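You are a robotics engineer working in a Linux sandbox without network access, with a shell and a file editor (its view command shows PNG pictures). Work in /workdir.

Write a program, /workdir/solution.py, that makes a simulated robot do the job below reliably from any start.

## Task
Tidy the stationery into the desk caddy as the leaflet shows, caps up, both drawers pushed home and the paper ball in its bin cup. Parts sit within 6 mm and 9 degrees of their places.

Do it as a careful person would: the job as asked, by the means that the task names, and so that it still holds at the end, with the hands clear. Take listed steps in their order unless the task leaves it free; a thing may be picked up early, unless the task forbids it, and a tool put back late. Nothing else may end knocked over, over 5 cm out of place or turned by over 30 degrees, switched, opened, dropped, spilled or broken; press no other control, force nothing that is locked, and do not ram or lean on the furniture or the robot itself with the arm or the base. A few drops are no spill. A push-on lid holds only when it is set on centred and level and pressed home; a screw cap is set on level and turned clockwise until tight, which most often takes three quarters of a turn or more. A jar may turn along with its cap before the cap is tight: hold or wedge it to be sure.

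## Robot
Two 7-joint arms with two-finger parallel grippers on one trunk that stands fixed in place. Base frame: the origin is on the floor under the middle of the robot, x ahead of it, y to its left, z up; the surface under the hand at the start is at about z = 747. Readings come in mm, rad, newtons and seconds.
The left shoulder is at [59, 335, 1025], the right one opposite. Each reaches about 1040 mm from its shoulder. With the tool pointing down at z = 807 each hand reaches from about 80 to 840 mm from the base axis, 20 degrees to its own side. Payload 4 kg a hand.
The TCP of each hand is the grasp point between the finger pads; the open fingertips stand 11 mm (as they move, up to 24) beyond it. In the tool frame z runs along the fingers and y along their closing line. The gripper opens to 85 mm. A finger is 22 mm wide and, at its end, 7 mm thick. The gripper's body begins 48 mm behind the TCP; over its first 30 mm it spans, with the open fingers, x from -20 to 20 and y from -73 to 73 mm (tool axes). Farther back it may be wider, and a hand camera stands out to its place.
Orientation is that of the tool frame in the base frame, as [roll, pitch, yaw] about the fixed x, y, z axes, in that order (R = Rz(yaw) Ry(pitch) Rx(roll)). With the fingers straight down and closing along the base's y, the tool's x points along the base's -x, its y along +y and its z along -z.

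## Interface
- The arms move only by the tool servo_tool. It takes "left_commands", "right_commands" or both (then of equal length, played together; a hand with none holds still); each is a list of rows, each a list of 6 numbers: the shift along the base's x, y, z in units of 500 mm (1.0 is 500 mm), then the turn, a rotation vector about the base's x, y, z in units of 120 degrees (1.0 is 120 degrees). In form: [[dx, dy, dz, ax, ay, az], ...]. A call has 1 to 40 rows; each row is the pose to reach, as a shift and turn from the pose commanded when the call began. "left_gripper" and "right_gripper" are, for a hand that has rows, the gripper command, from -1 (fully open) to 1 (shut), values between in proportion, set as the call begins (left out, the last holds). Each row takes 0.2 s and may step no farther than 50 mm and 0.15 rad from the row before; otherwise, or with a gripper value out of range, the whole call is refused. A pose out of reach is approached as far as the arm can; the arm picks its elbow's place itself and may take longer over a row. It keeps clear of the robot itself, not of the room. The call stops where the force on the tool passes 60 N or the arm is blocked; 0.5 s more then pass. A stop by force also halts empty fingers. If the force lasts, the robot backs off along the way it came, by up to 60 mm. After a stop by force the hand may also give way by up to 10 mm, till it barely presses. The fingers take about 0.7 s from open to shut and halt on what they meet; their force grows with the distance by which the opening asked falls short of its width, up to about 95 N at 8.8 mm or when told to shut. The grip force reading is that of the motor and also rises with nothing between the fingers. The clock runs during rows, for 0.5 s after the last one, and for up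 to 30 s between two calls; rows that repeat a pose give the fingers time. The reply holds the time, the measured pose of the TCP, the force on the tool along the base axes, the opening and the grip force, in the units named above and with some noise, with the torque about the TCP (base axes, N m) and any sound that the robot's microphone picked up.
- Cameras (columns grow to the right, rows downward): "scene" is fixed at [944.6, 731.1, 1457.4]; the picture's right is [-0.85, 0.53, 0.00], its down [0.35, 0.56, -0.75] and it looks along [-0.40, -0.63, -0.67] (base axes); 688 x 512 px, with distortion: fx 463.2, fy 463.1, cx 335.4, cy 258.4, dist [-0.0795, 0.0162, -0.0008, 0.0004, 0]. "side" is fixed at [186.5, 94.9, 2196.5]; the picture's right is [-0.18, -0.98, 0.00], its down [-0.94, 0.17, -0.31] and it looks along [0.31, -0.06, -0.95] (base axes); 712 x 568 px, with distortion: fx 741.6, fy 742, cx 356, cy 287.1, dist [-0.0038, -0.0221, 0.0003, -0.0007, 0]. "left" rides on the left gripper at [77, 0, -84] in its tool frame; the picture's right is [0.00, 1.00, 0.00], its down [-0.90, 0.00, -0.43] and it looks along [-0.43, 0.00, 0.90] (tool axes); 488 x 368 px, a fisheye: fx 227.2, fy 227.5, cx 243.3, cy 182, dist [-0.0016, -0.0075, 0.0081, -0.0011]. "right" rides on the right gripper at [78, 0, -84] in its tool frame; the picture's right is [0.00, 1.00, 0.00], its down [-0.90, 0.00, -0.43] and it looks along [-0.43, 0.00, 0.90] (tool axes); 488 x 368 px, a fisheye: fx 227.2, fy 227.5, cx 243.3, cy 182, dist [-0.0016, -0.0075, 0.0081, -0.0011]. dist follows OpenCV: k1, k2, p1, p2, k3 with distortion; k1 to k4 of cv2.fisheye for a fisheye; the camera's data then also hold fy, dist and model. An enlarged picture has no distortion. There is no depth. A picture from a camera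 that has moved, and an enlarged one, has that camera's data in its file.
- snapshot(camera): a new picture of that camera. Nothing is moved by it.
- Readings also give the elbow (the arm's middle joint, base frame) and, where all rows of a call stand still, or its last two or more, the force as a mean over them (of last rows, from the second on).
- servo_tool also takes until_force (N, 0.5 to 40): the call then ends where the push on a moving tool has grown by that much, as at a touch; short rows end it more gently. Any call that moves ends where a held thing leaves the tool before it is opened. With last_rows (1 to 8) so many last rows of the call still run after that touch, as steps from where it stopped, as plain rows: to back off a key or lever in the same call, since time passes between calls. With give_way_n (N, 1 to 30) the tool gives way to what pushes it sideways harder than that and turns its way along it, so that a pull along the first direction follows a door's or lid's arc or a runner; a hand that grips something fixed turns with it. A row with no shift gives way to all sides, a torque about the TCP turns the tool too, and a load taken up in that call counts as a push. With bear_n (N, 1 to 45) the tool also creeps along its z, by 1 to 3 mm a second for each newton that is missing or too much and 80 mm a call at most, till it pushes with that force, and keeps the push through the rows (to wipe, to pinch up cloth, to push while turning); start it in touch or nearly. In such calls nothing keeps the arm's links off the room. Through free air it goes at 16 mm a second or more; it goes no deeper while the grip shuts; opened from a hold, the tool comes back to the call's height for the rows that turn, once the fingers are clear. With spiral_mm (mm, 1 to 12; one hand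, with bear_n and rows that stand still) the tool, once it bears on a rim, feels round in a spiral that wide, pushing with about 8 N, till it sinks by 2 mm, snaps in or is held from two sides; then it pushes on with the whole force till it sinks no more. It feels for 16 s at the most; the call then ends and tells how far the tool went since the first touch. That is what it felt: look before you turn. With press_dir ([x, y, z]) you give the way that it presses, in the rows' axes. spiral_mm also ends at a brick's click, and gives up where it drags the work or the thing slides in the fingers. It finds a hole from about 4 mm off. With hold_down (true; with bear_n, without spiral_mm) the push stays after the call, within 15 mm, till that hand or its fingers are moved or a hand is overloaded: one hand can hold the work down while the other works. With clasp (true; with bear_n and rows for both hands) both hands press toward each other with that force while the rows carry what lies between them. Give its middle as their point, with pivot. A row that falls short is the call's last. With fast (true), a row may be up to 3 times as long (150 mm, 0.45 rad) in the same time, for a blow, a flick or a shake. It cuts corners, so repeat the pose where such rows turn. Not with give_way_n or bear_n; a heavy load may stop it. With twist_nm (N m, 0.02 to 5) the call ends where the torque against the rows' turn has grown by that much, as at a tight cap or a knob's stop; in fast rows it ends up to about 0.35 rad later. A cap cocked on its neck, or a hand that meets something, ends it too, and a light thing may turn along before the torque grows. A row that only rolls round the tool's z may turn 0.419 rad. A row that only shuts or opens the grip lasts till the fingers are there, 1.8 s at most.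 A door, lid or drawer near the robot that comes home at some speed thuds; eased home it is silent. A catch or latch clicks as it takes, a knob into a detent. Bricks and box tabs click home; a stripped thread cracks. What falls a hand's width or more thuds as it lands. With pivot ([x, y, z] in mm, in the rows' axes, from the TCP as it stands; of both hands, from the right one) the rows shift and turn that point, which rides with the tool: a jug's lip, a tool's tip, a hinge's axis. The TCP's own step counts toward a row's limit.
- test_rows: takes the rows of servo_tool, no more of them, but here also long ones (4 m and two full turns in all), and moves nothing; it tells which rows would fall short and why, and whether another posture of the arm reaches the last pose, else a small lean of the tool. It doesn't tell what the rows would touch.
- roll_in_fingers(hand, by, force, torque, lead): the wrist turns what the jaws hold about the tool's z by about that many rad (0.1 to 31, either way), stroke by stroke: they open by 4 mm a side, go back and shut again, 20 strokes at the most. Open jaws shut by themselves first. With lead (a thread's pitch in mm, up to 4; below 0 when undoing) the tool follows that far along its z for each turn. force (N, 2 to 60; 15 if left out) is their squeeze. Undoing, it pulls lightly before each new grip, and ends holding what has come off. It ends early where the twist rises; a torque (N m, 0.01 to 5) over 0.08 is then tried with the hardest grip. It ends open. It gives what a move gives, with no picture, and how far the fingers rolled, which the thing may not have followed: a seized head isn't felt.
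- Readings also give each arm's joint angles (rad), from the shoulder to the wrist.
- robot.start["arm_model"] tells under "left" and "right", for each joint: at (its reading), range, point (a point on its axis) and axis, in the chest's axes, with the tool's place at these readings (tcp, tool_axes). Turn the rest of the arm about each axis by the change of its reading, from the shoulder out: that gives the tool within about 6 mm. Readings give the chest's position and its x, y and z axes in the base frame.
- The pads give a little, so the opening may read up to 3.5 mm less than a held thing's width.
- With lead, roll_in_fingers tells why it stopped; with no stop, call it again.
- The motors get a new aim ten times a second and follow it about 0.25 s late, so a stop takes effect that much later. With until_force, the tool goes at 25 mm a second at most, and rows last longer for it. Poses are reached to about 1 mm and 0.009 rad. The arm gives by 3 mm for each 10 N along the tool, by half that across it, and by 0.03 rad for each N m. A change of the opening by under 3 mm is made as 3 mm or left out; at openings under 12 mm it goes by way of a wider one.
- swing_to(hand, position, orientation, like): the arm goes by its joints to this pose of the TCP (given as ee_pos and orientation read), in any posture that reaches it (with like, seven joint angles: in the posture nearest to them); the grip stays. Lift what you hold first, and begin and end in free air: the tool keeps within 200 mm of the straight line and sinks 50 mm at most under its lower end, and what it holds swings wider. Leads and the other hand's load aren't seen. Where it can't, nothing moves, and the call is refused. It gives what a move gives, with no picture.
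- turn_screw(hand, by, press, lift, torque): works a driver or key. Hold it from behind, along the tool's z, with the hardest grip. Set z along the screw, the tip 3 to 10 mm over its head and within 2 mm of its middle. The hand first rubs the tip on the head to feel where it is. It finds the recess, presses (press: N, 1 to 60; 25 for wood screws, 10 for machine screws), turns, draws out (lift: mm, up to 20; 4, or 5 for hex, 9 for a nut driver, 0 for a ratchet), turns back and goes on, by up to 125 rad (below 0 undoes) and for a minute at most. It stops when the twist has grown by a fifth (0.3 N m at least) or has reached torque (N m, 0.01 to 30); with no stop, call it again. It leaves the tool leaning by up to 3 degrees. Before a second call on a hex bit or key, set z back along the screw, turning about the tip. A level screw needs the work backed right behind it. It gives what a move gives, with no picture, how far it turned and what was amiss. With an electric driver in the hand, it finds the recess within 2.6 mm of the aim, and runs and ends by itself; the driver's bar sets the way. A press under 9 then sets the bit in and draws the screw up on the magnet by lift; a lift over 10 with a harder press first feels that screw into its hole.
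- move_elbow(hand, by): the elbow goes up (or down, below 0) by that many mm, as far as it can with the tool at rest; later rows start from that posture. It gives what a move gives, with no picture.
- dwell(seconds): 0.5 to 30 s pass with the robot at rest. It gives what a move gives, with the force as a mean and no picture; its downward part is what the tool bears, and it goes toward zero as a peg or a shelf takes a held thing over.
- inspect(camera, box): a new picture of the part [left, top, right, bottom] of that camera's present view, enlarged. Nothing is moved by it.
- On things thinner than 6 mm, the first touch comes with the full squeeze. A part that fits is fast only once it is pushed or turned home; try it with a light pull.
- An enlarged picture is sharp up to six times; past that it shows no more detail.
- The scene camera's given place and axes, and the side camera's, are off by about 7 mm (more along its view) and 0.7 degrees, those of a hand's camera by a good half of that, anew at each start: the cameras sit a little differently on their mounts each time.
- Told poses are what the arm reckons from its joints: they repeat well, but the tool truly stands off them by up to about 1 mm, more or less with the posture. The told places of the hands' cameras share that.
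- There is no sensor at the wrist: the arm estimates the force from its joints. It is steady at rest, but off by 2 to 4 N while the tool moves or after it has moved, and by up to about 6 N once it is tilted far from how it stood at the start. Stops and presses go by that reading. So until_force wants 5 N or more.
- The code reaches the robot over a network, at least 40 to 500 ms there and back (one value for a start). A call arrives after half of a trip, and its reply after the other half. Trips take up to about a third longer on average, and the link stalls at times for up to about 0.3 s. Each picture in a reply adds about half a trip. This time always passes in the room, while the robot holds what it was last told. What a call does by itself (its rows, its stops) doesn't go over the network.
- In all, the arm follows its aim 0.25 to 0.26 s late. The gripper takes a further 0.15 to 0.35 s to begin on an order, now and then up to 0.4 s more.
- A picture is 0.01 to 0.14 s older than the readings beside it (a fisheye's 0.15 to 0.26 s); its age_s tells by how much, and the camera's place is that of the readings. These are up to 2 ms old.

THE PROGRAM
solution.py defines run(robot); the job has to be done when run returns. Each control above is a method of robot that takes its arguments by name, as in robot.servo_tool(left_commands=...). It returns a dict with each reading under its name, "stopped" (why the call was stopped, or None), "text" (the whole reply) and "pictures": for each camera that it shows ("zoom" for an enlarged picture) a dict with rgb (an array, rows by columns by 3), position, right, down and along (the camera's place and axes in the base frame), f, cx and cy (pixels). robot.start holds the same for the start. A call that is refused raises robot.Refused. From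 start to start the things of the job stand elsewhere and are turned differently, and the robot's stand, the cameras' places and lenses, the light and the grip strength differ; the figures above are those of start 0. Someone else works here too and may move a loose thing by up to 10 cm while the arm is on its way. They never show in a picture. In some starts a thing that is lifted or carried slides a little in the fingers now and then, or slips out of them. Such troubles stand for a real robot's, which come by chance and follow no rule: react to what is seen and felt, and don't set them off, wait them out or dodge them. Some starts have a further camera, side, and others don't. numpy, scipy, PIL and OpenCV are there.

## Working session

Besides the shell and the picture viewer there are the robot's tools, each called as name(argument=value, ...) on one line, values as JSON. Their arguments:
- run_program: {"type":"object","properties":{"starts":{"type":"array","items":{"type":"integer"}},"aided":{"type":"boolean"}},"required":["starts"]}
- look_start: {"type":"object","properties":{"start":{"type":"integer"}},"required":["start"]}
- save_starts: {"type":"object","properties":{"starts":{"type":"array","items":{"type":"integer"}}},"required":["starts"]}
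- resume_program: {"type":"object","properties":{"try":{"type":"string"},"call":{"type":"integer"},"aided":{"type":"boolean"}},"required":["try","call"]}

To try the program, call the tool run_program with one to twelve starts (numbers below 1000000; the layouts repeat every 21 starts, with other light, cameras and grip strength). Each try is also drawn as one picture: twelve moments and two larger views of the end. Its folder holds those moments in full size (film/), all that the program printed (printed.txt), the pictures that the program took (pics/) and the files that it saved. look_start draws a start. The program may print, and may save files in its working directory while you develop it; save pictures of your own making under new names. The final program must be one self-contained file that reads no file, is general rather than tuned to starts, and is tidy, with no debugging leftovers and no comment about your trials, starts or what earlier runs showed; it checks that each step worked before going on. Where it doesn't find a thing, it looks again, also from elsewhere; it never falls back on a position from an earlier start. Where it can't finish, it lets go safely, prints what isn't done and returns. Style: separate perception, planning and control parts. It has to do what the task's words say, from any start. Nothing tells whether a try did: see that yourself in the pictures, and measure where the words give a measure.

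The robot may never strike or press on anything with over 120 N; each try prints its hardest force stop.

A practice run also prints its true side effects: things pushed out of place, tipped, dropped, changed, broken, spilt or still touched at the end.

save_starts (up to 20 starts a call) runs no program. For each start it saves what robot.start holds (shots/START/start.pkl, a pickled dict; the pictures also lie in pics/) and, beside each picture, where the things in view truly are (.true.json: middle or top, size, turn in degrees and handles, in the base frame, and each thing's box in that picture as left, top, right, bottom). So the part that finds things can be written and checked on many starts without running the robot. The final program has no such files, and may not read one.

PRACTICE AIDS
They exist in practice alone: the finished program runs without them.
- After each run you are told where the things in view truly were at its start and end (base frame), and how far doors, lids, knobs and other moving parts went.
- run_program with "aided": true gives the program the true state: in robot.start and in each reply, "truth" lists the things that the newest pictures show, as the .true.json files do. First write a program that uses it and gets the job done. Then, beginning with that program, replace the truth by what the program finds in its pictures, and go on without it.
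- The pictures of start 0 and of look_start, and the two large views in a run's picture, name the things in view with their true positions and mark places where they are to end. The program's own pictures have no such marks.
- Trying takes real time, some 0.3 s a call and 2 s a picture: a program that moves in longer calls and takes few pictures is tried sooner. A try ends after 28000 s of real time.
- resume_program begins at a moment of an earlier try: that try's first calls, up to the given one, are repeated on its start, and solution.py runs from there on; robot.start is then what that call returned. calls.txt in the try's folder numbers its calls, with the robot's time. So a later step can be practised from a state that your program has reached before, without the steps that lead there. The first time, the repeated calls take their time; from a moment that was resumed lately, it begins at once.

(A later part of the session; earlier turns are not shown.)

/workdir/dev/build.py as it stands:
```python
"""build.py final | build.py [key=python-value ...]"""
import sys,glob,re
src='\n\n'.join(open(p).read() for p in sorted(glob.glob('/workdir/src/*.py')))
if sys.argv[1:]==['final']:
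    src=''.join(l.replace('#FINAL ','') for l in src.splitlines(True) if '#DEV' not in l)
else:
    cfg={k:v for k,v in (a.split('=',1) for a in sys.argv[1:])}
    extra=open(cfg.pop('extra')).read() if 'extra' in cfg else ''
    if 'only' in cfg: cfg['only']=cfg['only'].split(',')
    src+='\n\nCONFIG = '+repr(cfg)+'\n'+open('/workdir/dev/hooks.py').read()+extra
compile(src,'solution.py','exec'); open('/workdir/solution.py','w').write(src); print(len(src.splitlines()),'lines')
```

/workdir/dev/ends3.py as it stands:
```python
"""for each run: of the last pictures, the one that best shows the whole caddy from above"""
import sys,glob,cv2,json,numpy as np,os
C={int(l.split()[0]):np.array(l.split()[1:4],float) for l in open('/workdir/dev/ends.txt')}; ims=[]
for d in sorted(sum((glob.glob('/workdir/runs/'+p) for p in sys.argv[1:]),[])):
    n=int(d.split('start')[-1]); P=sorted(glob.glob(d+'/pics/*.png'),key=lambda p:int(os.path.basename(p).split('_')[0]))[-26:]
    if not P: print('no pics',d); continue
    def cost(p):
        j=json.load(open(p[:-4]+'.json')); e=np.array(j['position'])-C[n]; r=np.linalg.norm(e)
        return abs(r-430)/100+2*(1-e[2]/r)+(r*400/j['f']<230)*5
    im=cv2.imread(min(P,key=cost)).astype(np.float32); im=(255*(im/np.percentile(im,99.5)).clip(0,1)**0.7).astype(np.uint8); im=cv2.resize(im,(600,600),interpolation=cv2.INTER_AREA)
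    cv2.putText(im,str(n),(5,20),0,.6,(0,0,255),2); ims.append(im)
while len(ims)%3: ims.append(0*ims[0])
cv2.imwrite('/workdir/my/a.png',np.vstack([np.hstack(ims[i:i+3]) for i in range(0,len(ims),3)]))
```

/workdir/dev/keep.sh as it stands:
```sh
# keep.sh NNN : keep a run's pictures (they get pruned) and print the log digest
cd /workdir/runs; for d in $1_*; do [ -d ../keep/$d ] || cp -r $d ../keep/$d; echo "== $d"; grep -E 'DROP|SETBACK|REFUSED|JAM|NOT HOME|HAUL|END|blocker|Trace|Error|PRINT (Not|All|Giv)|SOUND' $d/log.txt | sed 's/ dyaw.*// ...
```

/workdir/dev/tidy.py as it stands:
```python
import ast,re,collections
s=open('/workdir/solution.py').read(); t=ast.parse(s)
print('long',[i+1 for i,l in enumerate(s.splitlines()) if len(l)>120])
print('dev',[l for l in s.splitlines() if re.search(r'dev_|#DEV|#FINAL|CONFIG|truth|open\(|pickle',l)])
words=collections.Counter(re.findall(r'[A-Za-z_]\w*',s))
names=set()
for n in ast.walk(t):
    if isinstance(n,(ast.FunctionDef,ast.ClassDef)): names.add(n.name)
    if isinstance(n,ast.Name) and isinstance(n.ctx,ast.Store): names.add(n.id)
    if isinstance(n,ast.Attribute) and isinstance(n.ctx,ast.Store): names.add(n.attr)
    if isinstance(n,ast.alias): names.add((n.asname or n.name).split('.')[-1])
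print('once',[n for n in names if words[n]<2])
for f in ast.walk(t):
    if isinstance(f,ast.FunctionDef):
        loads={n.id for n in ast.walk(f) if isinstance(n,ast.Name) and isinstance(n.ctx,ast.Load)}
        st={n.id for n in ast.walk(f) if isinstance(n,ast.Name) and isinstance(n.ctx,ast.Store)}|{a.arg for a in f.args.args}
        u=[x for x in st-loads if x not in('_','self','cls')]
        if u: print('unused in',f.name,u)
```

run_program(starts=[186,183,187,189], aided=true)

```text
start 186: the program ran to its end; ended at 1041 s after 546 calls; force stops 0; side effects: none; picture: runs/050_start186/film.png
truly, at the start (base frame, mm): desk caddy middle [771.0, -93.0, 803.0], turned 7.0 degrees; pocket punch middle [428.0, 228.0, 771.0], turned -170.0 degrees; pocket stapler middle [687.0, 261.0, 768.0], turned -60.0 degrees; memo block middle [720.0, -253.0, 790.0], turned 122.0 degrees; paste stick middle [640.0, -457.0, 801.0], turned -133.0 degrees; correction fluid middle [567.0, 153.0, 790.0], turned -74.0 degrees; board marker middle [556.0, -310.0, 762.0], turned -94.0 degrees; board marker middle [646.0, -394.0, 762.0], turned 100.0 degrees; sticky tape middle [396.0, 398.0, 761.0], turned 162.0 degrees; staple box middle [668.0, 135.0, 763.0], turned -84.0 degrees; clip drawer middle [454.0, -17.0, 770.0], turned -67.0 degrees; clip drawer middle [531.0, -135.0, 770.0], turned -180.0 degrees; paper ball middle [520.0, -238.0, 769.0], turned -59.0 degrees
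truly, at the end (base frame, mm): desk caddy middle [771.0, -80.0, 803.0], turned 7.0 degrees; pocket punch middle [428.0, 228.0, 771.0], turned -170.0 degrees; pocket stapler middle [687.0, 261.0, 768.0], turned -60.0 degrees; memo block middle [560.0, 280.0, 790.0], turned -120.0 degrees; paste stick middle [640.0, -457.0, 801.0], turned -133.0 degrees; correction fluid middle [567.0, 153.0, 790.0], turned -74.0 degrees; board marker middle [556.0, -310.0, 762.0], turned -94.0 degrees; board marker middle [646.0, -394.0, 762.0], turned 100.0 degrees; sticky tape middle [396.0, 398.0, 761.0], turned 162.0 degrees; staple box middle [668.0, 135.0, 763.0], turned -84.0 degrees; clip drawer middle [701.0, -121.0, 777.0], turned 7.0 degrees; clip drawer middle [762.0, -112.0, 777.0], turned 8.0 degrees; paper ball middle [520.0, -238.0, 769.0], turned -59.0 degrees
truly, parts that move: end desk cable flap turns from 0 (shut) to 95 (open) degrees: -0 at the start, -0 to -0 on the way, -0 at the end

start 183: the program ran to its end; ended at 1318 s after 665 calls; force stops 0; side effects: none; picture: runs/050_start183/film.png
truly, at the start (base frame, mm): desk caddy middle [663.0, -113.0, 806.0], turned 4.0 degrees; pocket punch middle [612.0, 67.0, 776.0], turned 78.0 degrees; pocket stapler middle [406.0, 254.0, 773.0], turned -42.0 degrees; memo block middle [725.0, -500.0, 794.0], turned 37.0 degrees; paste stick middle [698.0, -381.0, 804.0], turned 79.0 degrees; correction fluid middle [572.0, 307.0, 794.0], turned -114.0 degrees; board marker middle [464.0, -404.0, 768.0], turned -117.0 degrees; board marker middle [608.0, -499.0, 768.0], turned 119.0 degrees; sticky tape middle [461.0, 128.0, 766.0], turned -105.0 degrees; staple box middle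 [658.0, 298.0, 768.0], turned -117.0 degrees; clip drawer middle [422.0, -24.0, 776.0], turned -102.0 degrees; clip drawer middle [556.0, -271.0, 776.0], turned -94.0 degrees; paper ball middle [702.0, -286.0, 775.0], turned -90.0 degrees
truly, at the end (base frame, mm): desk caddy middle [663.0, -112.0, 806.0], turned 4.0 degrees; pocket punch middle [612.0, 67.0, 776.0], turned 78.0 degrees; pocket stapler middle [406.0, 254.0, 773.0], turned -42.0 degrees; memo block middle [725.0, -500.0, 794.0], turned 37.0 degrees; paste stick middle [698.0, -381.0, 804.0], turned 79.0 degrees; correction fluid middle [572.0, 307.0, 794.0], turned -114.0 degrees; board marker middle [464.0, -404.0, 768.0], turned -117.0 degrees; board marker middle [608.0, -499.0, 768.0], turned 119.0 degrees; sticky tape middle [461.0, 128.0, 766.0], turned -105.0 degrees; staple box middle [658.0, 298.0, 768.0], turned -117.0 degrees; clip drawer middle [596.0, -145.0, 781.0], turned 4.0 degrees; clip drawer middle [653.0, -141.0, 781.0], turned 4.0 degrees; paper ball middle [419.0, -239.0, 775.0], turned 30.0 degrees
truly, parts that move: end desk cable flap turns from 0 (shut) to 95 (open) degrees: 16.3 at the start, 16.3 to 16.3 on the way, 16.3 at the end

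start 187: the program ran to its end; ended at 1065 s after 631 calls; force stops 0; side effects: none; picture: runs/050_start187/film.png
truly, at the start (base frame, mm): desk caddy middle [720.0, -168.0, 806.0], turned -128.0 degrees; pocket punch middle [433.0, 289.0, 775.0], turned 150.0 degrees; pocket stapler middle [763.0, 258.0, 772.0], turned -98.0 degrees; memo block middle [482.0, -468.0, 794.0], turned 19.0 degrees; paste stick middle [659.0, -410.0, 805.0], turned 52.0 degrees; correction fluid middle [722.0, 399.0, 794.0], turned -2.0 degrees; board marker middle [444.0, -325.0, 767.0], turned -93.0 degrees; board marker middle [453.0, -385.0, 767.0], turned 75.0 degrees; sticky tape middle [646.0, 91.0, 766.0], turned -64.0 degrees; staple box middle [595.0, 364.0, 768.0], turned -131.0 degrees; clip drawer middle [598.0, 191.0, 775.0], turned -113.0 degrees; clip drawer middle [460.0, -202.0, 775.0], turned 1.0 degrees; paper ball middle [541.0, -194.0, 774.0], turned -90.0 degrees
truly, at the end (base frame, mm): desk caddy middle [722.0, -170.0, 806.0], turned -129.0 degrees; pocket punch middle [433.0, 289.0, 775.0], turned 150.0 degrees; pocket stapler middle [763.0, 258.0, 772.0], turned -98.0 degrees; memo block middle [482.0, -468.0, 794.0], turned 19.0 degrees; paste stick middle [659.0, -410.0, 805.0], turned 52.0 degrees; correction fluid middle [722.0, 399.0, 794.0], turned -2.0 degrees; board marker middle [444.0, -325.0, 767.0], turned -93.0 degrees; board marker middle [453.0, -385.0, 767.0], turned 75.0 degrees; sticky tape middle [646.0, 91.0, 766.0], turned -64.0 degrees; staple box middle [595.0, 364.0, 768.0], turned -131.0 degrees; clip drawer middle [745.0, -95.0, 781.0], turned -128.0 degrees; clip drawer middle [708.0, -142.0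, 781.0], turned -128.0 degrees; paper ball middle [541.0, -194.0, 774.0], turned -90.0 degrees
truly, parts that move: end desk cable flap turns from 0 (shut) to 95 (open) degrees: -0 at the start, -0 to -0 on the way, -0 at the end

start 189: the program ran to its end; ended at 942 s after 502 calls; force stops 0; side effects: none; picture: runs/050_start189/film.png
truly, at the start (base frame, mm): desk caddy middle [715.0, -39.0, 794.0], turned -82.0 degrees; pocket punch middle [471.0, 182.0, 764.0], turned -16.0 degrees; pocket stapler middle [440.0, 316.0, 761.0], turned 23.0 degrees; memo block middle [831.0, 6.0, 782.0], turned -30.0 degrees; paste stick middle [737.0, -209.0, 793.0], turned -130.0 degrees; correction fluid middle [587.0, 103.0, 782.0], turned -170.0 degrees; board marker middle [554.0, -330.0, 756.0], turned -68.0 degrees; board marker middle [591.0, -395.0, 756.0], turned 109.0 degrees; sticky tape middle [514.0, 67.0, 755.0], turned 173.0 degrees; staple box middle [640.0, 423.0, 757.0], turned -152.0 degrees; clip drawer middle [684.0, 238.0, 764.0], turned 42.0 degrees; clip drawer middle [519.0, -55.0, 764.0], turned -141.0 degrees; paper ball middle [671.0, -244.0, 763.0], turned -83.0 degrees
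truly, at the end (base frame, mm): desk caddy middle [715.0, -38.0, 794.0], turned -82.0 degrees; pocket punch middle [471.0, 182.0, 764.0], turned -16.0 degrees; pocket stapler middle [440.0, 316.0, 761.0], turned 23.0 degrees; memo block middle [831.0, 6.0, 782.0], turned -30.0 degrees; paste stick middle [737.0, -209.0, 793.0], turned -130.0 degrees; correction fluid middle [587.0, 103.0, 782.0], turned -170.0 degrees; board marker middle [554.0, -330.0, 756.0], turned -68.0 degrees; board marker middle [591.0, -395.0, 756.0], turned 109.0 degrees; sticky tape middle [514.0, 67.0, 755.0], turned 173.0 degrees; staple box middle [640.0, 423.0, 757.0], turned -152.0 degrees; clip drawer middle [678.0, 26.0, 769.0], turned -82.0 degrees; clip drawer middle [685.0, -30.0, 769.0], turned -83.0 degrees; paper ball middle [671.0, -244.0, 763.0], turned -83.0 degrees
truly, parts that move: end desk cable flap turns from 0 (shut) to 95 (open) degrees: 9.4 at the start, 9.4 to 9.4 on the way, 9.4 at the end
```

```bash
cd /workdir && sh dev/keep.sh 050 1 >/dev/null 2>&1; for s in 186 183 187 189; do echo == $s; grep -a 'EMPTY\|NEAR\|SETBACK\|DROP\|NOT HOME\|DONE\|examine .* drawer False' runs/050_start$s/log.txt | sed 's/| err.*dyaw/dyaw/' | cut -c1-130; done
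```

```text
== 186
 138    327 examine grey drawer False [(0.65), (0.49), (0.48), (0.43), (0.27), (0.27)] 0 dyaw -0 tilt 0
 225    494 DROP grey drawer -7
 228    498 SETBACK grey drawer the grey drawer slipped out of the fingers dyaw -1 tilt 0
 242    522 examine grey drawer False [(0.77), (0.53), (0.45), (0.41), (0.4), (0.36)] 5 dyaw 0 tilt 4
 333    670 DONE grey drawer [0.1 0.6 0.4] dyaw -1 tilt 0
 348    701 examine black drawer False [(0.23)] 1 dyaw -1 tilt 0
 348    701 EMPTY black drawer False
 356    716 examine black drawer False [(0.85), (0.55), (0.54), (0.48), (0.33), (0.3)] 0 dyaw -0 tilt 0
 356    716 SETBACK black drawer no way to move the black drawer dyaw -0 tilt 0
 402    799 DROP black drawer -7
 405    803 SETBACK black drawer the black drawer slipped out of the fingers dyaw -0 tilt 0
 420    826 examine black drawer False [(0.73), (0.47), (0.47), (0.43), (0.38), (0.38)] 5 dyaw 0 tilt 5
 483    927 NEAR  right [30. 30. 27. 17.] 
 484    934 NEAR  right [17. 16. 14. 13.] 
 491    943 NEAR  right [13.  3. -8. -4.] 
 512    984 DONE black drawer [0.7 0.4 0.5] dyaw -0 tilt 0
== 183
  95    210 examine black drawer False [(0.83), (0.49), (0.46), (0.38), (0.32), (0.25)] 0 dyaw -0 tilt 0
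 124    271 examine grey drawer False [(0.85), (0.54), (0.54), (0.47), (0.32), (0.31)] 0 dyaw -0 tilt 0
 187    403 DROP upside down grey drawer [400. -20. 777.]
 209    465 examine grey drawer False [(0.84), (0.53), (0.45), (0.4), (0.37), (0.36)] 180 dyaw 0 tilt 180
 297    650 SETBACK grey drawer the grey drawer slipped out of the fingers dyaw -16 tilt 90
 314    680 examine grey drawer False [(0.83), (0.54), (0.54), (0.47), (0.38), (0.38)] 0 dyaw 0 tilt 0
 360    745 NEAR  right [30. 25. 12. -1.] 
 391    804 DONE grey drawer [0.2 0.5 0.2] dyaw 0 tilt 0
 403    818 examine black drawer False [(0.27)] 0 dyaw 0 tilt 0
 403    818 EMPTY black drawer False
 473    956 DROP upside down black drawer [400. -20. 776.]
 494   1025 examine black drawer False [(0.59), (0.4), (0.4), (0.34), (0.34), (0.3)] 180 dyaw 0 tilt 180
 606   1228 NEAR  right [27. 26. 25. 24.] 
 613   1235 NEAR  right [25. 30. 30. 30.] 
 633   1270 DONE black drawer [0.3 0.3 0.4] dyaw -0 tilt 0
== 187
 100    204 examine black drawer False [(0.92), (0.53), (0.53), (0.46), (0.31), (0.26)] 0 dyaw -0 tilt 0
 122    241 examine grey drawer False [(0.82), (0.52), (0.52), (0.42), (0.33), (0.3)] 0 dyaw 0 tilt 0
 206    390 DROP upside down grey drawer [480.  20. 775.]
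 220    437 examine grey drawer False [(0.19), (0.18), (0.17), (0.17), (0.17), (0.17)] 90 dyaw 95 tilt 180
 224    443 examine grey drawer False [(0.68), (0.44), (0.38), (0.35), (0.34), (0.31)] 180 dyaw -0 tilt 180
 338    603 DONE grey drawer [0.3 0.9 0.2] dyaw -0 tilt 0
 348    613 examine black drawer False [(0.19)] 2 dyaw -0 tilt 0
 348    613 EMPTY black drawer False
 416    736 DROP upside down black drawer [480.  -0. 776.]
 435    794 examine black drawer False [(0.77), (0.44), (0.44), (0.44), (0.41), (0.32)] 180 dyaw 0 tilt 178
 511    904 NEAR  right [25. 24. 23. 22.] 
 518    908 NEAR  right [24. 26. 26. 27.] 
 574    985 NOT HOME black drawer [2.7 0.1 0.2] dyaw -0 tilt 0
 574    985 SETBACK black drawer the black drawer isn't home dyaw -0 tilt 0
 598   1017 DONE black drawer [-0.   0.3  0.2] dyaw -1 tilt 0
== 189
 113    252 examine black drawer False [(0.86), (0.47), (0.47), (0.43), (0.3), (0.26)] 0 dyaw 1 tilt 0
 135    298 examine grey drawer False [(0.7), (0.5), (0.5), (0.41), (0.31), (0.28)] 0 dyaw 0 tilt 0
 139    307 SETBACK grey drawer the grey drawer isn't where it was dyaw -180 tilt 0
 165    384 examine grey drawer False [(0.74), (0.5), (0.45), (0.39), (0.32), (0.32)] 0 dyaw -0 tilt 0
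 237    478 DONE grey drawer [0.7 0.6 0.3] dyaw 0 tilt 0
 251    500 examine black drawer False [(0.02)] 1 dyaw 0 tilt 0
 251    500 EMPTY black drawer False
 325    646 DROP upside down black drawer [ 501. -120.  766.]
 341    676 examine black drawer False [(0.74), (0.5), (0.47), (0.46), (0.39), (0.37)] 180 dyaw -0 tilt 180
 461    866 DONE black drawer [0.4 0.4 0.4] dyaw 1 tilt 0
```

```bash
cd /workdir && python3 dev/build.py final && python3 dev/tidy.py && cp solution.py keep/final_051.py && rm -rf src_ctx13 && cp -r src src_ctx13 && grep -n "dev_\|DEV\|CONFIG\|open(" solution.py | head; cat dev/chk.py | head -40; tail -2 dev/ends.txt | cut -c1-200
```

```text
2990 lines
long []
dev []
once []
"""end truth (caddy x y z yaw; punch stapler memo paste fluid m m tape staples drawer drawer ball; yaws of memo staples drawers) vs places"""
exec(open('/workdir/dev/lib.py').read())
K={k.name:k for st in leaflet_steps() for k in st}
N=['punch','stapler','memo block','paste stick','correction fluid','green marker','orange marker','tape','staple box','grey drawer','black drawer','paper ball']
W=np.array([apply(K[n].seat,[np.mean(K[n].shape.solids.bounds(),0)])[0]-(42.5,0,48.2) for n in N])
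for line in open('/workdir/dev/ends.txt'):
    v=list(map(float,line.split()))
    if len(sys.argv)>1 and str(int(v[0])) not in sys.argv[1:]: continue
    P=(np.reshape(v[5:41],(12,3))-v[1:4])@turn(EZ,np.radians(v[4])); s=np.sum(P[:11]*W[:11])/np.sum(W[:11]**2)
    e=np.linalg.norm(P-s*W,axis=1)
    print(int(v[0]),f's {s:.3f}',e[:11].round(1),'drawers out',-(P-s*W)[9:11,1].round(1),'ball',(P-s*W)[11].round(),'yaw',(np.array(v[41:])-v[4]+90)%180-90)
176 651 31 795 17 538 47 802 534 4 799 610 70 789 665 85 799 549 -47 788 696 -3 816 681 39 816 588 -11 798 645 6 800 589 -20 768 648 -1 768 744 58 765 -163 -163 17 17
177 625 -93 799 16 515 -74 807 508 -116 804 585 -54 793 641 -37 804 523 -168 792 668 -128 820 656 -85 820 562 -133 803 619 -117 805 562 -142 773 622 -125 773 697 -41 770 16 15 16 16
```

run_program(starts=[200,201,202,203,204])

```text
start 200: the program ran to its end; ended at 1773 s after 1132 calls; force stops 0; side effects: none; picture: runs/051_start200/film.png
truly, at the start (base frame, mm): desk caddy middle [543.0, 69.0, 806.0], turned -4.0 degrees; pocket punch middle [625.0, 465.0, 774.0], turned 104.0 degrees; pocket stapler middle [498.0, 388.0, 771.0], turned -40.0 degrees; memo block middle [759.0, -387.0, 794.0], turned 106.0 degrees; paste stick middle [758.0, -231.0, 805.0], turned 147.0 degrees; correction fluid middle [739.0, 166.0, 793.0], turned 92.0 degrees; board marker middle [583.0, -228.0, 766.0], turned -89.0 degrees; board marker middle [423.0, -296.0, 766.0], turned 94.0 degrees; sticky tape middle [462.0, 215.0, 765.0], turned -131.0 degrees; staple box middle [704.0, 345.0, 766.0], turned 140.0 degrees; clip drawer middle [598.0, 309.0, 774.0], turned -177.0 degrees; clip drawer middle [472.0, -111.0, 774.0], turned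 -152.0 degrees; paper ball middle [651.0, -134.0, 773.0], turned -117.0 degrees
truly, at the end (base frame, mm): desk caddy middle [542.0, 70.0, 806.0], turned -4.0 degrees; pocket punch middle [445.0, 125.0, 814.0], turned -142.0 degrees; pocket stapler middle [425.0, 88.0, 811.0], turned -142.0 degrees; memo block middle [518.0, 120.0, 800.0], turned 176.0 degrees; paste stick middle [576.0, 115.0, 811.0], turned 162.0 degrees; correction fluid middle [421.0, 36.0, 799.0], turned 136.0 degrees; board marker middle [570.0, 22.0, 827.0], turned -53.0 degrees; board marker middle [573.0, 67.0, 827.0], turned -53.0 degrees; sticky tape middle [470.0, 54.0, 810.0], turned -141.0 degrees; staple box middle [529.0, 50.0, 812.0], turned -5.0 degrees; clip drawer middle [467.0, 46.0, 780.0], turned -5.0 degrees; clip drawer middle [527.0, 41.0, 780.0], turned -5.0 degrees; paper ball middle [614.0, 90.0, 777.0], turned -62.0 degrees
truly, parts that move: end desk cable flap turns from 0 (shut) to 95 (open) degrees: -0 at the start, -0 to -0 on the way, -0 at the end
Setback: the grey drawer slipped out of the fingers
Setback: the tape slipped out of the fingers
Setback: the stapler slipped out of the fingers
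All parts are in the caddy.

start 201: the program ran to its end; ended at 1531 s after 1060 calls; force stops 0; side effects: none; picture: runs/051_start201/film.png
truly, at the start (base frame, mm): desk caddy middle [582.0, 106.0, 809.0], turned -79.0 degrees; pocket punch middle [664.0, 360.0, 777.0], turned 178.0 degrees; pocket stapler middle [562.0, 536.0, 774.0], turned -113.0 degrees; memo block middle [732.0, 137.0, 797.0], turned -5.0 degrees; paste stick middle [807.0, 4.0, 808.0], turned 170.0 degrees; correction fluid middle [653.0, 438.0, 796.0], turned -160.0 degrees; board marker middle [732.0, -129.0, 769.0], turned -52.0 degrees; board marker middle [655.0, -264.0, 769.0], turned 75.0 degrees; sticky tape middle [751.0, 246.0, 767.0], turned -42.0 degrees; staple box middle [375.0, 374.0, 769.0], turned 118.0 degrees; clip drawer middle [496.0, 331.0, 777.0], turned 154.0 degrees; clip drawer middle [527.0, -123.0, 777.0], turned 135.0 degrees; paper ball middle [729.0, -21.0, 776.0], turned -92.0 degrees; desk caddy leaflet middle [888.0, 421.0, 887.0], turned -83.0 degrees
truly, at the end (base frame, mm): desk caddy middle [582.0, 105.0, 809.0], turned -79.0 degrees; pocket punch middle [611.0, 216.0, 817.0], turned 150.0 degrees; pocket stapler middle [568.0, 226.0, 814.0], turned 150.0 degrees; memo block middle [625.0, 143.0, 803.0], turned -79.0 degrees; paste stick middle [636.0, 85.0, 814.0], turned 108.0 degrees; correction fluid middle [515.0, 215.0, 802.0], turned 69.0 degrees; board marker middle [543.0, 64.0, 831.0], turned -68.0 degrees; board marker middle [589.0, 74.0, 831.0], turned 173.0 degrees; sticky tape middle [547.0, 173.0, 813.0], turned -106.0 degrees; staple box middle [558.0, 115.0, 815.0], turned -79.0 degrees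; clip drawer middle [538.0, 172.0, 783.0], turned -79.0 degrees; clip drawer middle [550.0, 112.0, 783.0], turned -78.0 degrees; paper ball middle [601.0, 7.0, 780.0], turned -87.0 degrees
truly, parts that move: end desk cable flap turns from 0 (shut) to 95 (open) degrees: 6.9 at the start, 6.9 to 6.9 on the way, 6.9 at the end
All parts are in the caddy.

start 202: the program ran to its end; ended at 1703 s after 1067 calls; force stops 0; side effects: none; picture: runs/051_start202/film.png
truly, at the start (base frame, mm): desk caddy middle [676.0, -26.0, 791.0], turned 96.0 degrees; pocket punch middle [563.0, 284.0, 760.0], turned 111.0 degrees; pocket stapler middle [586.0, 180.0, 757.0], turned 178.0 degrees; memo block middle [775.0, -235.0, 779.0], turned -122.0 degrees; paste stick middle [609.0, -234.0, 790.0], turned 55.0 degrees; correction fluid middle [560.0, -154.0, 779.0], turned 13.0 degrees; board marker middle [427.0, -211.0, 752.0], turned -113.0 degrees; board marker middle [667.0, -392.0, 752.0], turned 111.0 degrees; sticky tape middle [669.0, 337.0, 750.0], turned 76.0 degrees; staple box middle [539.0, 413.0, 752.0], turned -106.0 degrees; clip drawer middle [369.0, 208.0, 759.0], turned -124.0 degrees; clip drawer middle [503.0, 46.0, 759.0], turned 80.0 degrees; paper ball middle [547.0, -270.0, 758.0], turned -102.0 degrees
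truly, at the end (base frame, mm): desk caddy middle [676.0, -26.0, 791.0], turned 96.0 degrees; pocket punch middle [639.0, -131.0, 799.0], turned 5.0 degrees; pocket stapler middle [679.0, -144.0, 796.0], turned 5.0 degrees; memo block middle [631.0, -59.0, 785.0], turned -84.0 degrees; paste stick middle [626.0, 0.0, 796.0], turned 64.0 degrees; correction fluid middle [732.0, -138.0, 785.0], turned 58.0 degrees; board marker middle [717.0, 11.0, 812.0], turned -43.0 degrees; board marker middle [672.0, 6.0, 812.0], turned -57.0 degrees; sticky tape middle [705.0, -94.0, 795.0], turned 120.0 degrees; staple box middle [699.0, -35.0, 797.0], turned 96.0 degrees; clip drawer middle [713.0, -95.0, 765.0], turned 96.0 degrees; clip drawer middle [707.0, -34.0, 765.0], turned 96.0 degrees; paper ball middle [645.0, 56.0, 762.0], turned -94.0 degrees
truly, parts that move: end desk cable flap turns from 0 (shut) to 95 (open) degrees: -0 at the start, -0 to -0 on the way, -0 at the end
Setback: the tape slipped out of the fingers
All parts are in the caddy.

start 203: the program ran to its end; ended at 1667 s after 1058 calls; force stops 0; side effects: none; picture: runs/051_start203/film.png
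truly, at the start (base frame, mm): desk caddy middle [624.0, -186.0, 792.0], turned -87.0 degrees; pocket punch middle [560.0, 108.0, 760.0], turned 170.0 degrees; pocket stapler middle [359.0, 285.0, 757.0], turned -135.0 degrees; memo block middle [674.0, -588.0, 780.0], turned -19.0 degrees; paste stick middle [560.0, -579.0, 791.0], turned -177.0 degrees; correction fluid middle [653.0, 57.0, 779.0], turned 144.0 degrees; board marker middle [437.0, -336.0, 752.0], turned -81.0 degrees; board marker middle [672.0, -406.0, 752.0], turned 84.0 degrees; sticky tape middle [754.0, -238.0, 750.0], turned -11.0 degrees; staple box middle [541.0, 17.0, 752.0], turned 25.0 degrees; clip drawer middle [619.0, 288.0, 760.0], turned -60.0 degrees; clip drawer middle [444.0, -94.0, 760.0], turned 170.0 degrees; paper ball middle [427.0, -273.0, 759.0], turned -67.0 degrees
truly, at the end (base frame, mm): desk caddy middle [625.0, -186.0, 792.0], turned -87.0 degrees; pocket punch middle [667.0, -81.0, 800.0], turned 118.0 degrees; pocket stapler middle [627.0, -66.0, 797.0], turned 118.0 degrees; memo block middle [672.0, -155.0, 786.0], turned 93.0 degrees; paste stick middle [675.0, -213.0, 797.0], turned 81.0 degrees; correction fluid middle [573.0, -69.0, 785.0], turned 137.0 degrees; board marker middle [580.0, -222.0, 814.0], turned -76.0 degrees; board marker middle [626.0, -217.0, 814.0], turned -165.0 degrees; sticky tape middle [599.0, -115.0, 796.0], turned 102.0 degrees; staple box middle [602.0, -174.0, 798.0], turned 93.0 degrees; clip drawer middle [590.0, -114.0, 766.0], turned -86.0 degrees; clip drawer middle [594.0, -175.0, 766.0], turned -87.0 degrees; paper ball middle [632.0, -269.0, 763.0], turned -113.0 degrees
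truly, parts that move: end desk cable flap turns from 0 (shut) to 95 (open) degrees: -0 at the start, -0 to -0 on the way, -0 at the end
Setback: the black drawer slipped out of the fingers
All parts are in the caddy.

start 204: the program ran to its end; ended at 1763 s after 1097 calls; force stops 0; side effects: none; picture: runs/051_start204/film.png
truly, at the start (base frame, mm): desk caddy middle [663.0, -113.0, 806.0], turned 4.0 degrees; pocket punch middle [612.0, 67.0, 776.0], turned 78.0 degrees; pocket stapler middle [406.0, 254.0, 773.0], turned -42.0 degrees; memo block middle [725.0, -500.0, 794.0], turned 37.0 degrees; paste stick middle [698.0, -381.0, 804.0], turned 79.0 degrees; correction fluid middle [572.0, 307.0, 794.0], turned -114.0 degrees; board marker middle [464.0, -404.0, 768.0], turned -117.0 degrees; board marker middle [608.0, -499.0, 768.0], turned 119.0 degrees; sticky tape middle [461.0, 128.0, 766.0], turned -105.0 degrees; staple box middle [658.0, 298.0, 768.0], turned -117.0 degrees; clip drawer middle [422.0, -24.0, 776.0], turned -102.0 degrees; clip drawer middle [556.0, -271.0, 776.0], turned -94.0 degrees; paper ball middle [702.0, -286.0, 775.0], turned -90.0 degrees; desk caddy leaflet middle [871.0, 194.0, 890.0], turned -86.0 degrees
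truly, at the end (base frame, mm): desk caddy middle [663.0, -113.0, 806.0], turned 4.0 degrees; pocket punch middle [565.0, -74.0, 813.0], turned -123.0 degrees; pocket stapler middle [550.0, -112.0, 810.0], turned -123.0 degrees; memo block middle [633.0, -70.0, 800.0], turned 4.0 degrees; paste stick middle [688.0, -65.0, 810.0], turned 102.0 degrees; correction fluid middle [555.0, -162.0, 799.0], turned -134.0 degrees; board marker middle [696.0, -153.0, 826.0], turned -74.0 degrees; board marker middle [693.0, -110.0, 826.0], turned -119.0 degrees; sticky tape middle [597.0, -138.0, 809.0], turned 133.0 degrees; staple box middle [653.0, -134.0, 811.0], turned -175.0 degrees; clip drawer middle [597.0, -145.0, 781.0], turned 4.0 degrees; clip drawer middle [654.0, -141.0, 781.0], turned 4.0 degrees; paper ball middle [740.0, -87.0, 778.0], turned -67.0 degrees
truly, parts that move: end desk cable flap turns from 0 (shut) to 95 (open) degrees: 16.3 at the start, 16.3 to 16.3 on the way, 16.3 at the end
Setback: the memo block slipped out of the fingers
All parts are in the caddy.
```

```bash
cd /workdir && cmp solution.py keep/final_051.py && echo same && tail -5 dev/ends.txt && ls -d */ | head -30
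```

```text
same
173 716 -252 803 6 611 -216 810 598 -256 807 683 -208 796 740 -201 807 604 -308 796 752 -292 824 747 -248 824 648 -280 806 706 -274 808 647 -289 777 707 -282 777 787 -223 774 7 -174 6 6
174 692 -154 805 91 648 -251 812 685 -268 810 647 -181 799 647 -127 810 734 -265 799 734 -124 826 691 -124 826 713 -221 809 712 -166 811 721 -222 781 720 -165 781 675 -48 778 91 -89 91 91
175 655 -27 790 -84 690 74 797 652 87 794 698 5 784 703 -49 794 601 82 783 614 -62 810 657 -56 810 628 39 793 633 -17 795 619 40 765 626 -18 765 666 -103 762 -84 95 -83 -83
176 651 31 795 17 538 47 802 534 4 799 610 70 789 665 85 799 549 -47 788 696 -3 816 681 39 816 588 -11 798 645 6 800 589 -20 768 648 -1 768 744 58 765 -163 -163 17 17
177 625 -93 799 16 515 -74 807 508 -116 804 585 -54 793 641 -37 804 523 -168 792 668 -128 820 656 -85 820 562 -133 803 619 -117 805 562 -142 773 622 -125 773 697 -41 770 16 15 16 16
__pycache__/
dev/
flip/
keep/
my/
pics/
runs/
shots/
src/
src_ctx10/
src_ctx12/
src_ctx13/
src_ctx5/
src_ctx7/
src_ctx9/
start0/
```

```bash
cd /workdir && cat >> dev/ends.txt <<'EOF'
200 542 70 806 -4 445 125 814 425 88 811 518 120 800 576 115 811 421 36 799 570 22 827 573 67 827 470 54 810 529 50 812 467 46 780 527 41 780 614 90 777 176 -5 -5 -5
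201 582 105 809 -79 611 216 817 568 226 814 625 143 803 636 85 814 515 215 802 543 64 831 589 74 831 547 173 813 558 115 815 538 172 783 550 112 783 601 7 780 -79 -79 -79 -78
202 676 -26 791 96 639 -131 799 679 -144 796 631 -59 785 626 0 796 732 -138 785 717 11 812 672 6 812 705 -94 795 699 -35 797 713 -95 765 707 -34 765 645 56 762 -84 96 96 96
203 625 -186 792 -87 667 -81 800 627 -66 797 672 -155 786 675 -213 797 573 -69 785 580 -222 814 626 -217 814 599 -115 796 602 -174 798 590 -114 766 594 -175 766 632 -269 763 93 93 -86 -87
204 663 -113 806 4 565 -74 813 550 -112 810 633 -70 800 688 -65 810 555 -162 799 696 -153 826 693 -110 826 597 -138 809 653 -134 811 597 -145 781 654 -141 781 740 -87 778 4 -175 4 4
EOF
OMP_NUM_THREADS=1 python3 dev/chk.py 200 201 202 203 204; OMP_NUM_THREADS=1 python3 dev/ends3.py '051_*'
```

```text
200 s 1.014 [0.3 0.9 1.1 1.9 1.3 1.5 1.2 0.9 1.6 0.4 0.8] drawers out [-0.1  0.7] ball [-21.   5.  -0.] yaw [ 0. -1. -1. -1.]
201 s 1.041 [0.6 0.4 0.4 0.3 0.4 0.3 1.3 0.7 1.3 1.1 0.4] drawers out [ 0.3 -0. ] ball [  6. -20.   0.] yaw [0. 0. 0. 1.]
202 s 1.012 [0.3 0.6 0.6 2.3 1.  0.8 0.9 0.9 1.8 0.8 1.9] drawers out [0.3 0.7] ball [-6.  3. -0.] yaw [0. 0. 0. 0.]
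203 s 1.032 [1.3 0.9 0.5 0.2 1.5 1.9 1.5 0.8 0.9 1.6 0.8] drawers out [1.4 0.6] ball [-10. -17.   0.] yaw [0. 0. 1. 0.]
204 s 0.960 [0.7 1.1 0.5 1.4 0.9 0.3 1.  0.3 0.8 1.6 1.6] drawers out [-0.4 -0.4] ball [-8.  2. -1.] yaw [0. 1. 0. 0.]
```

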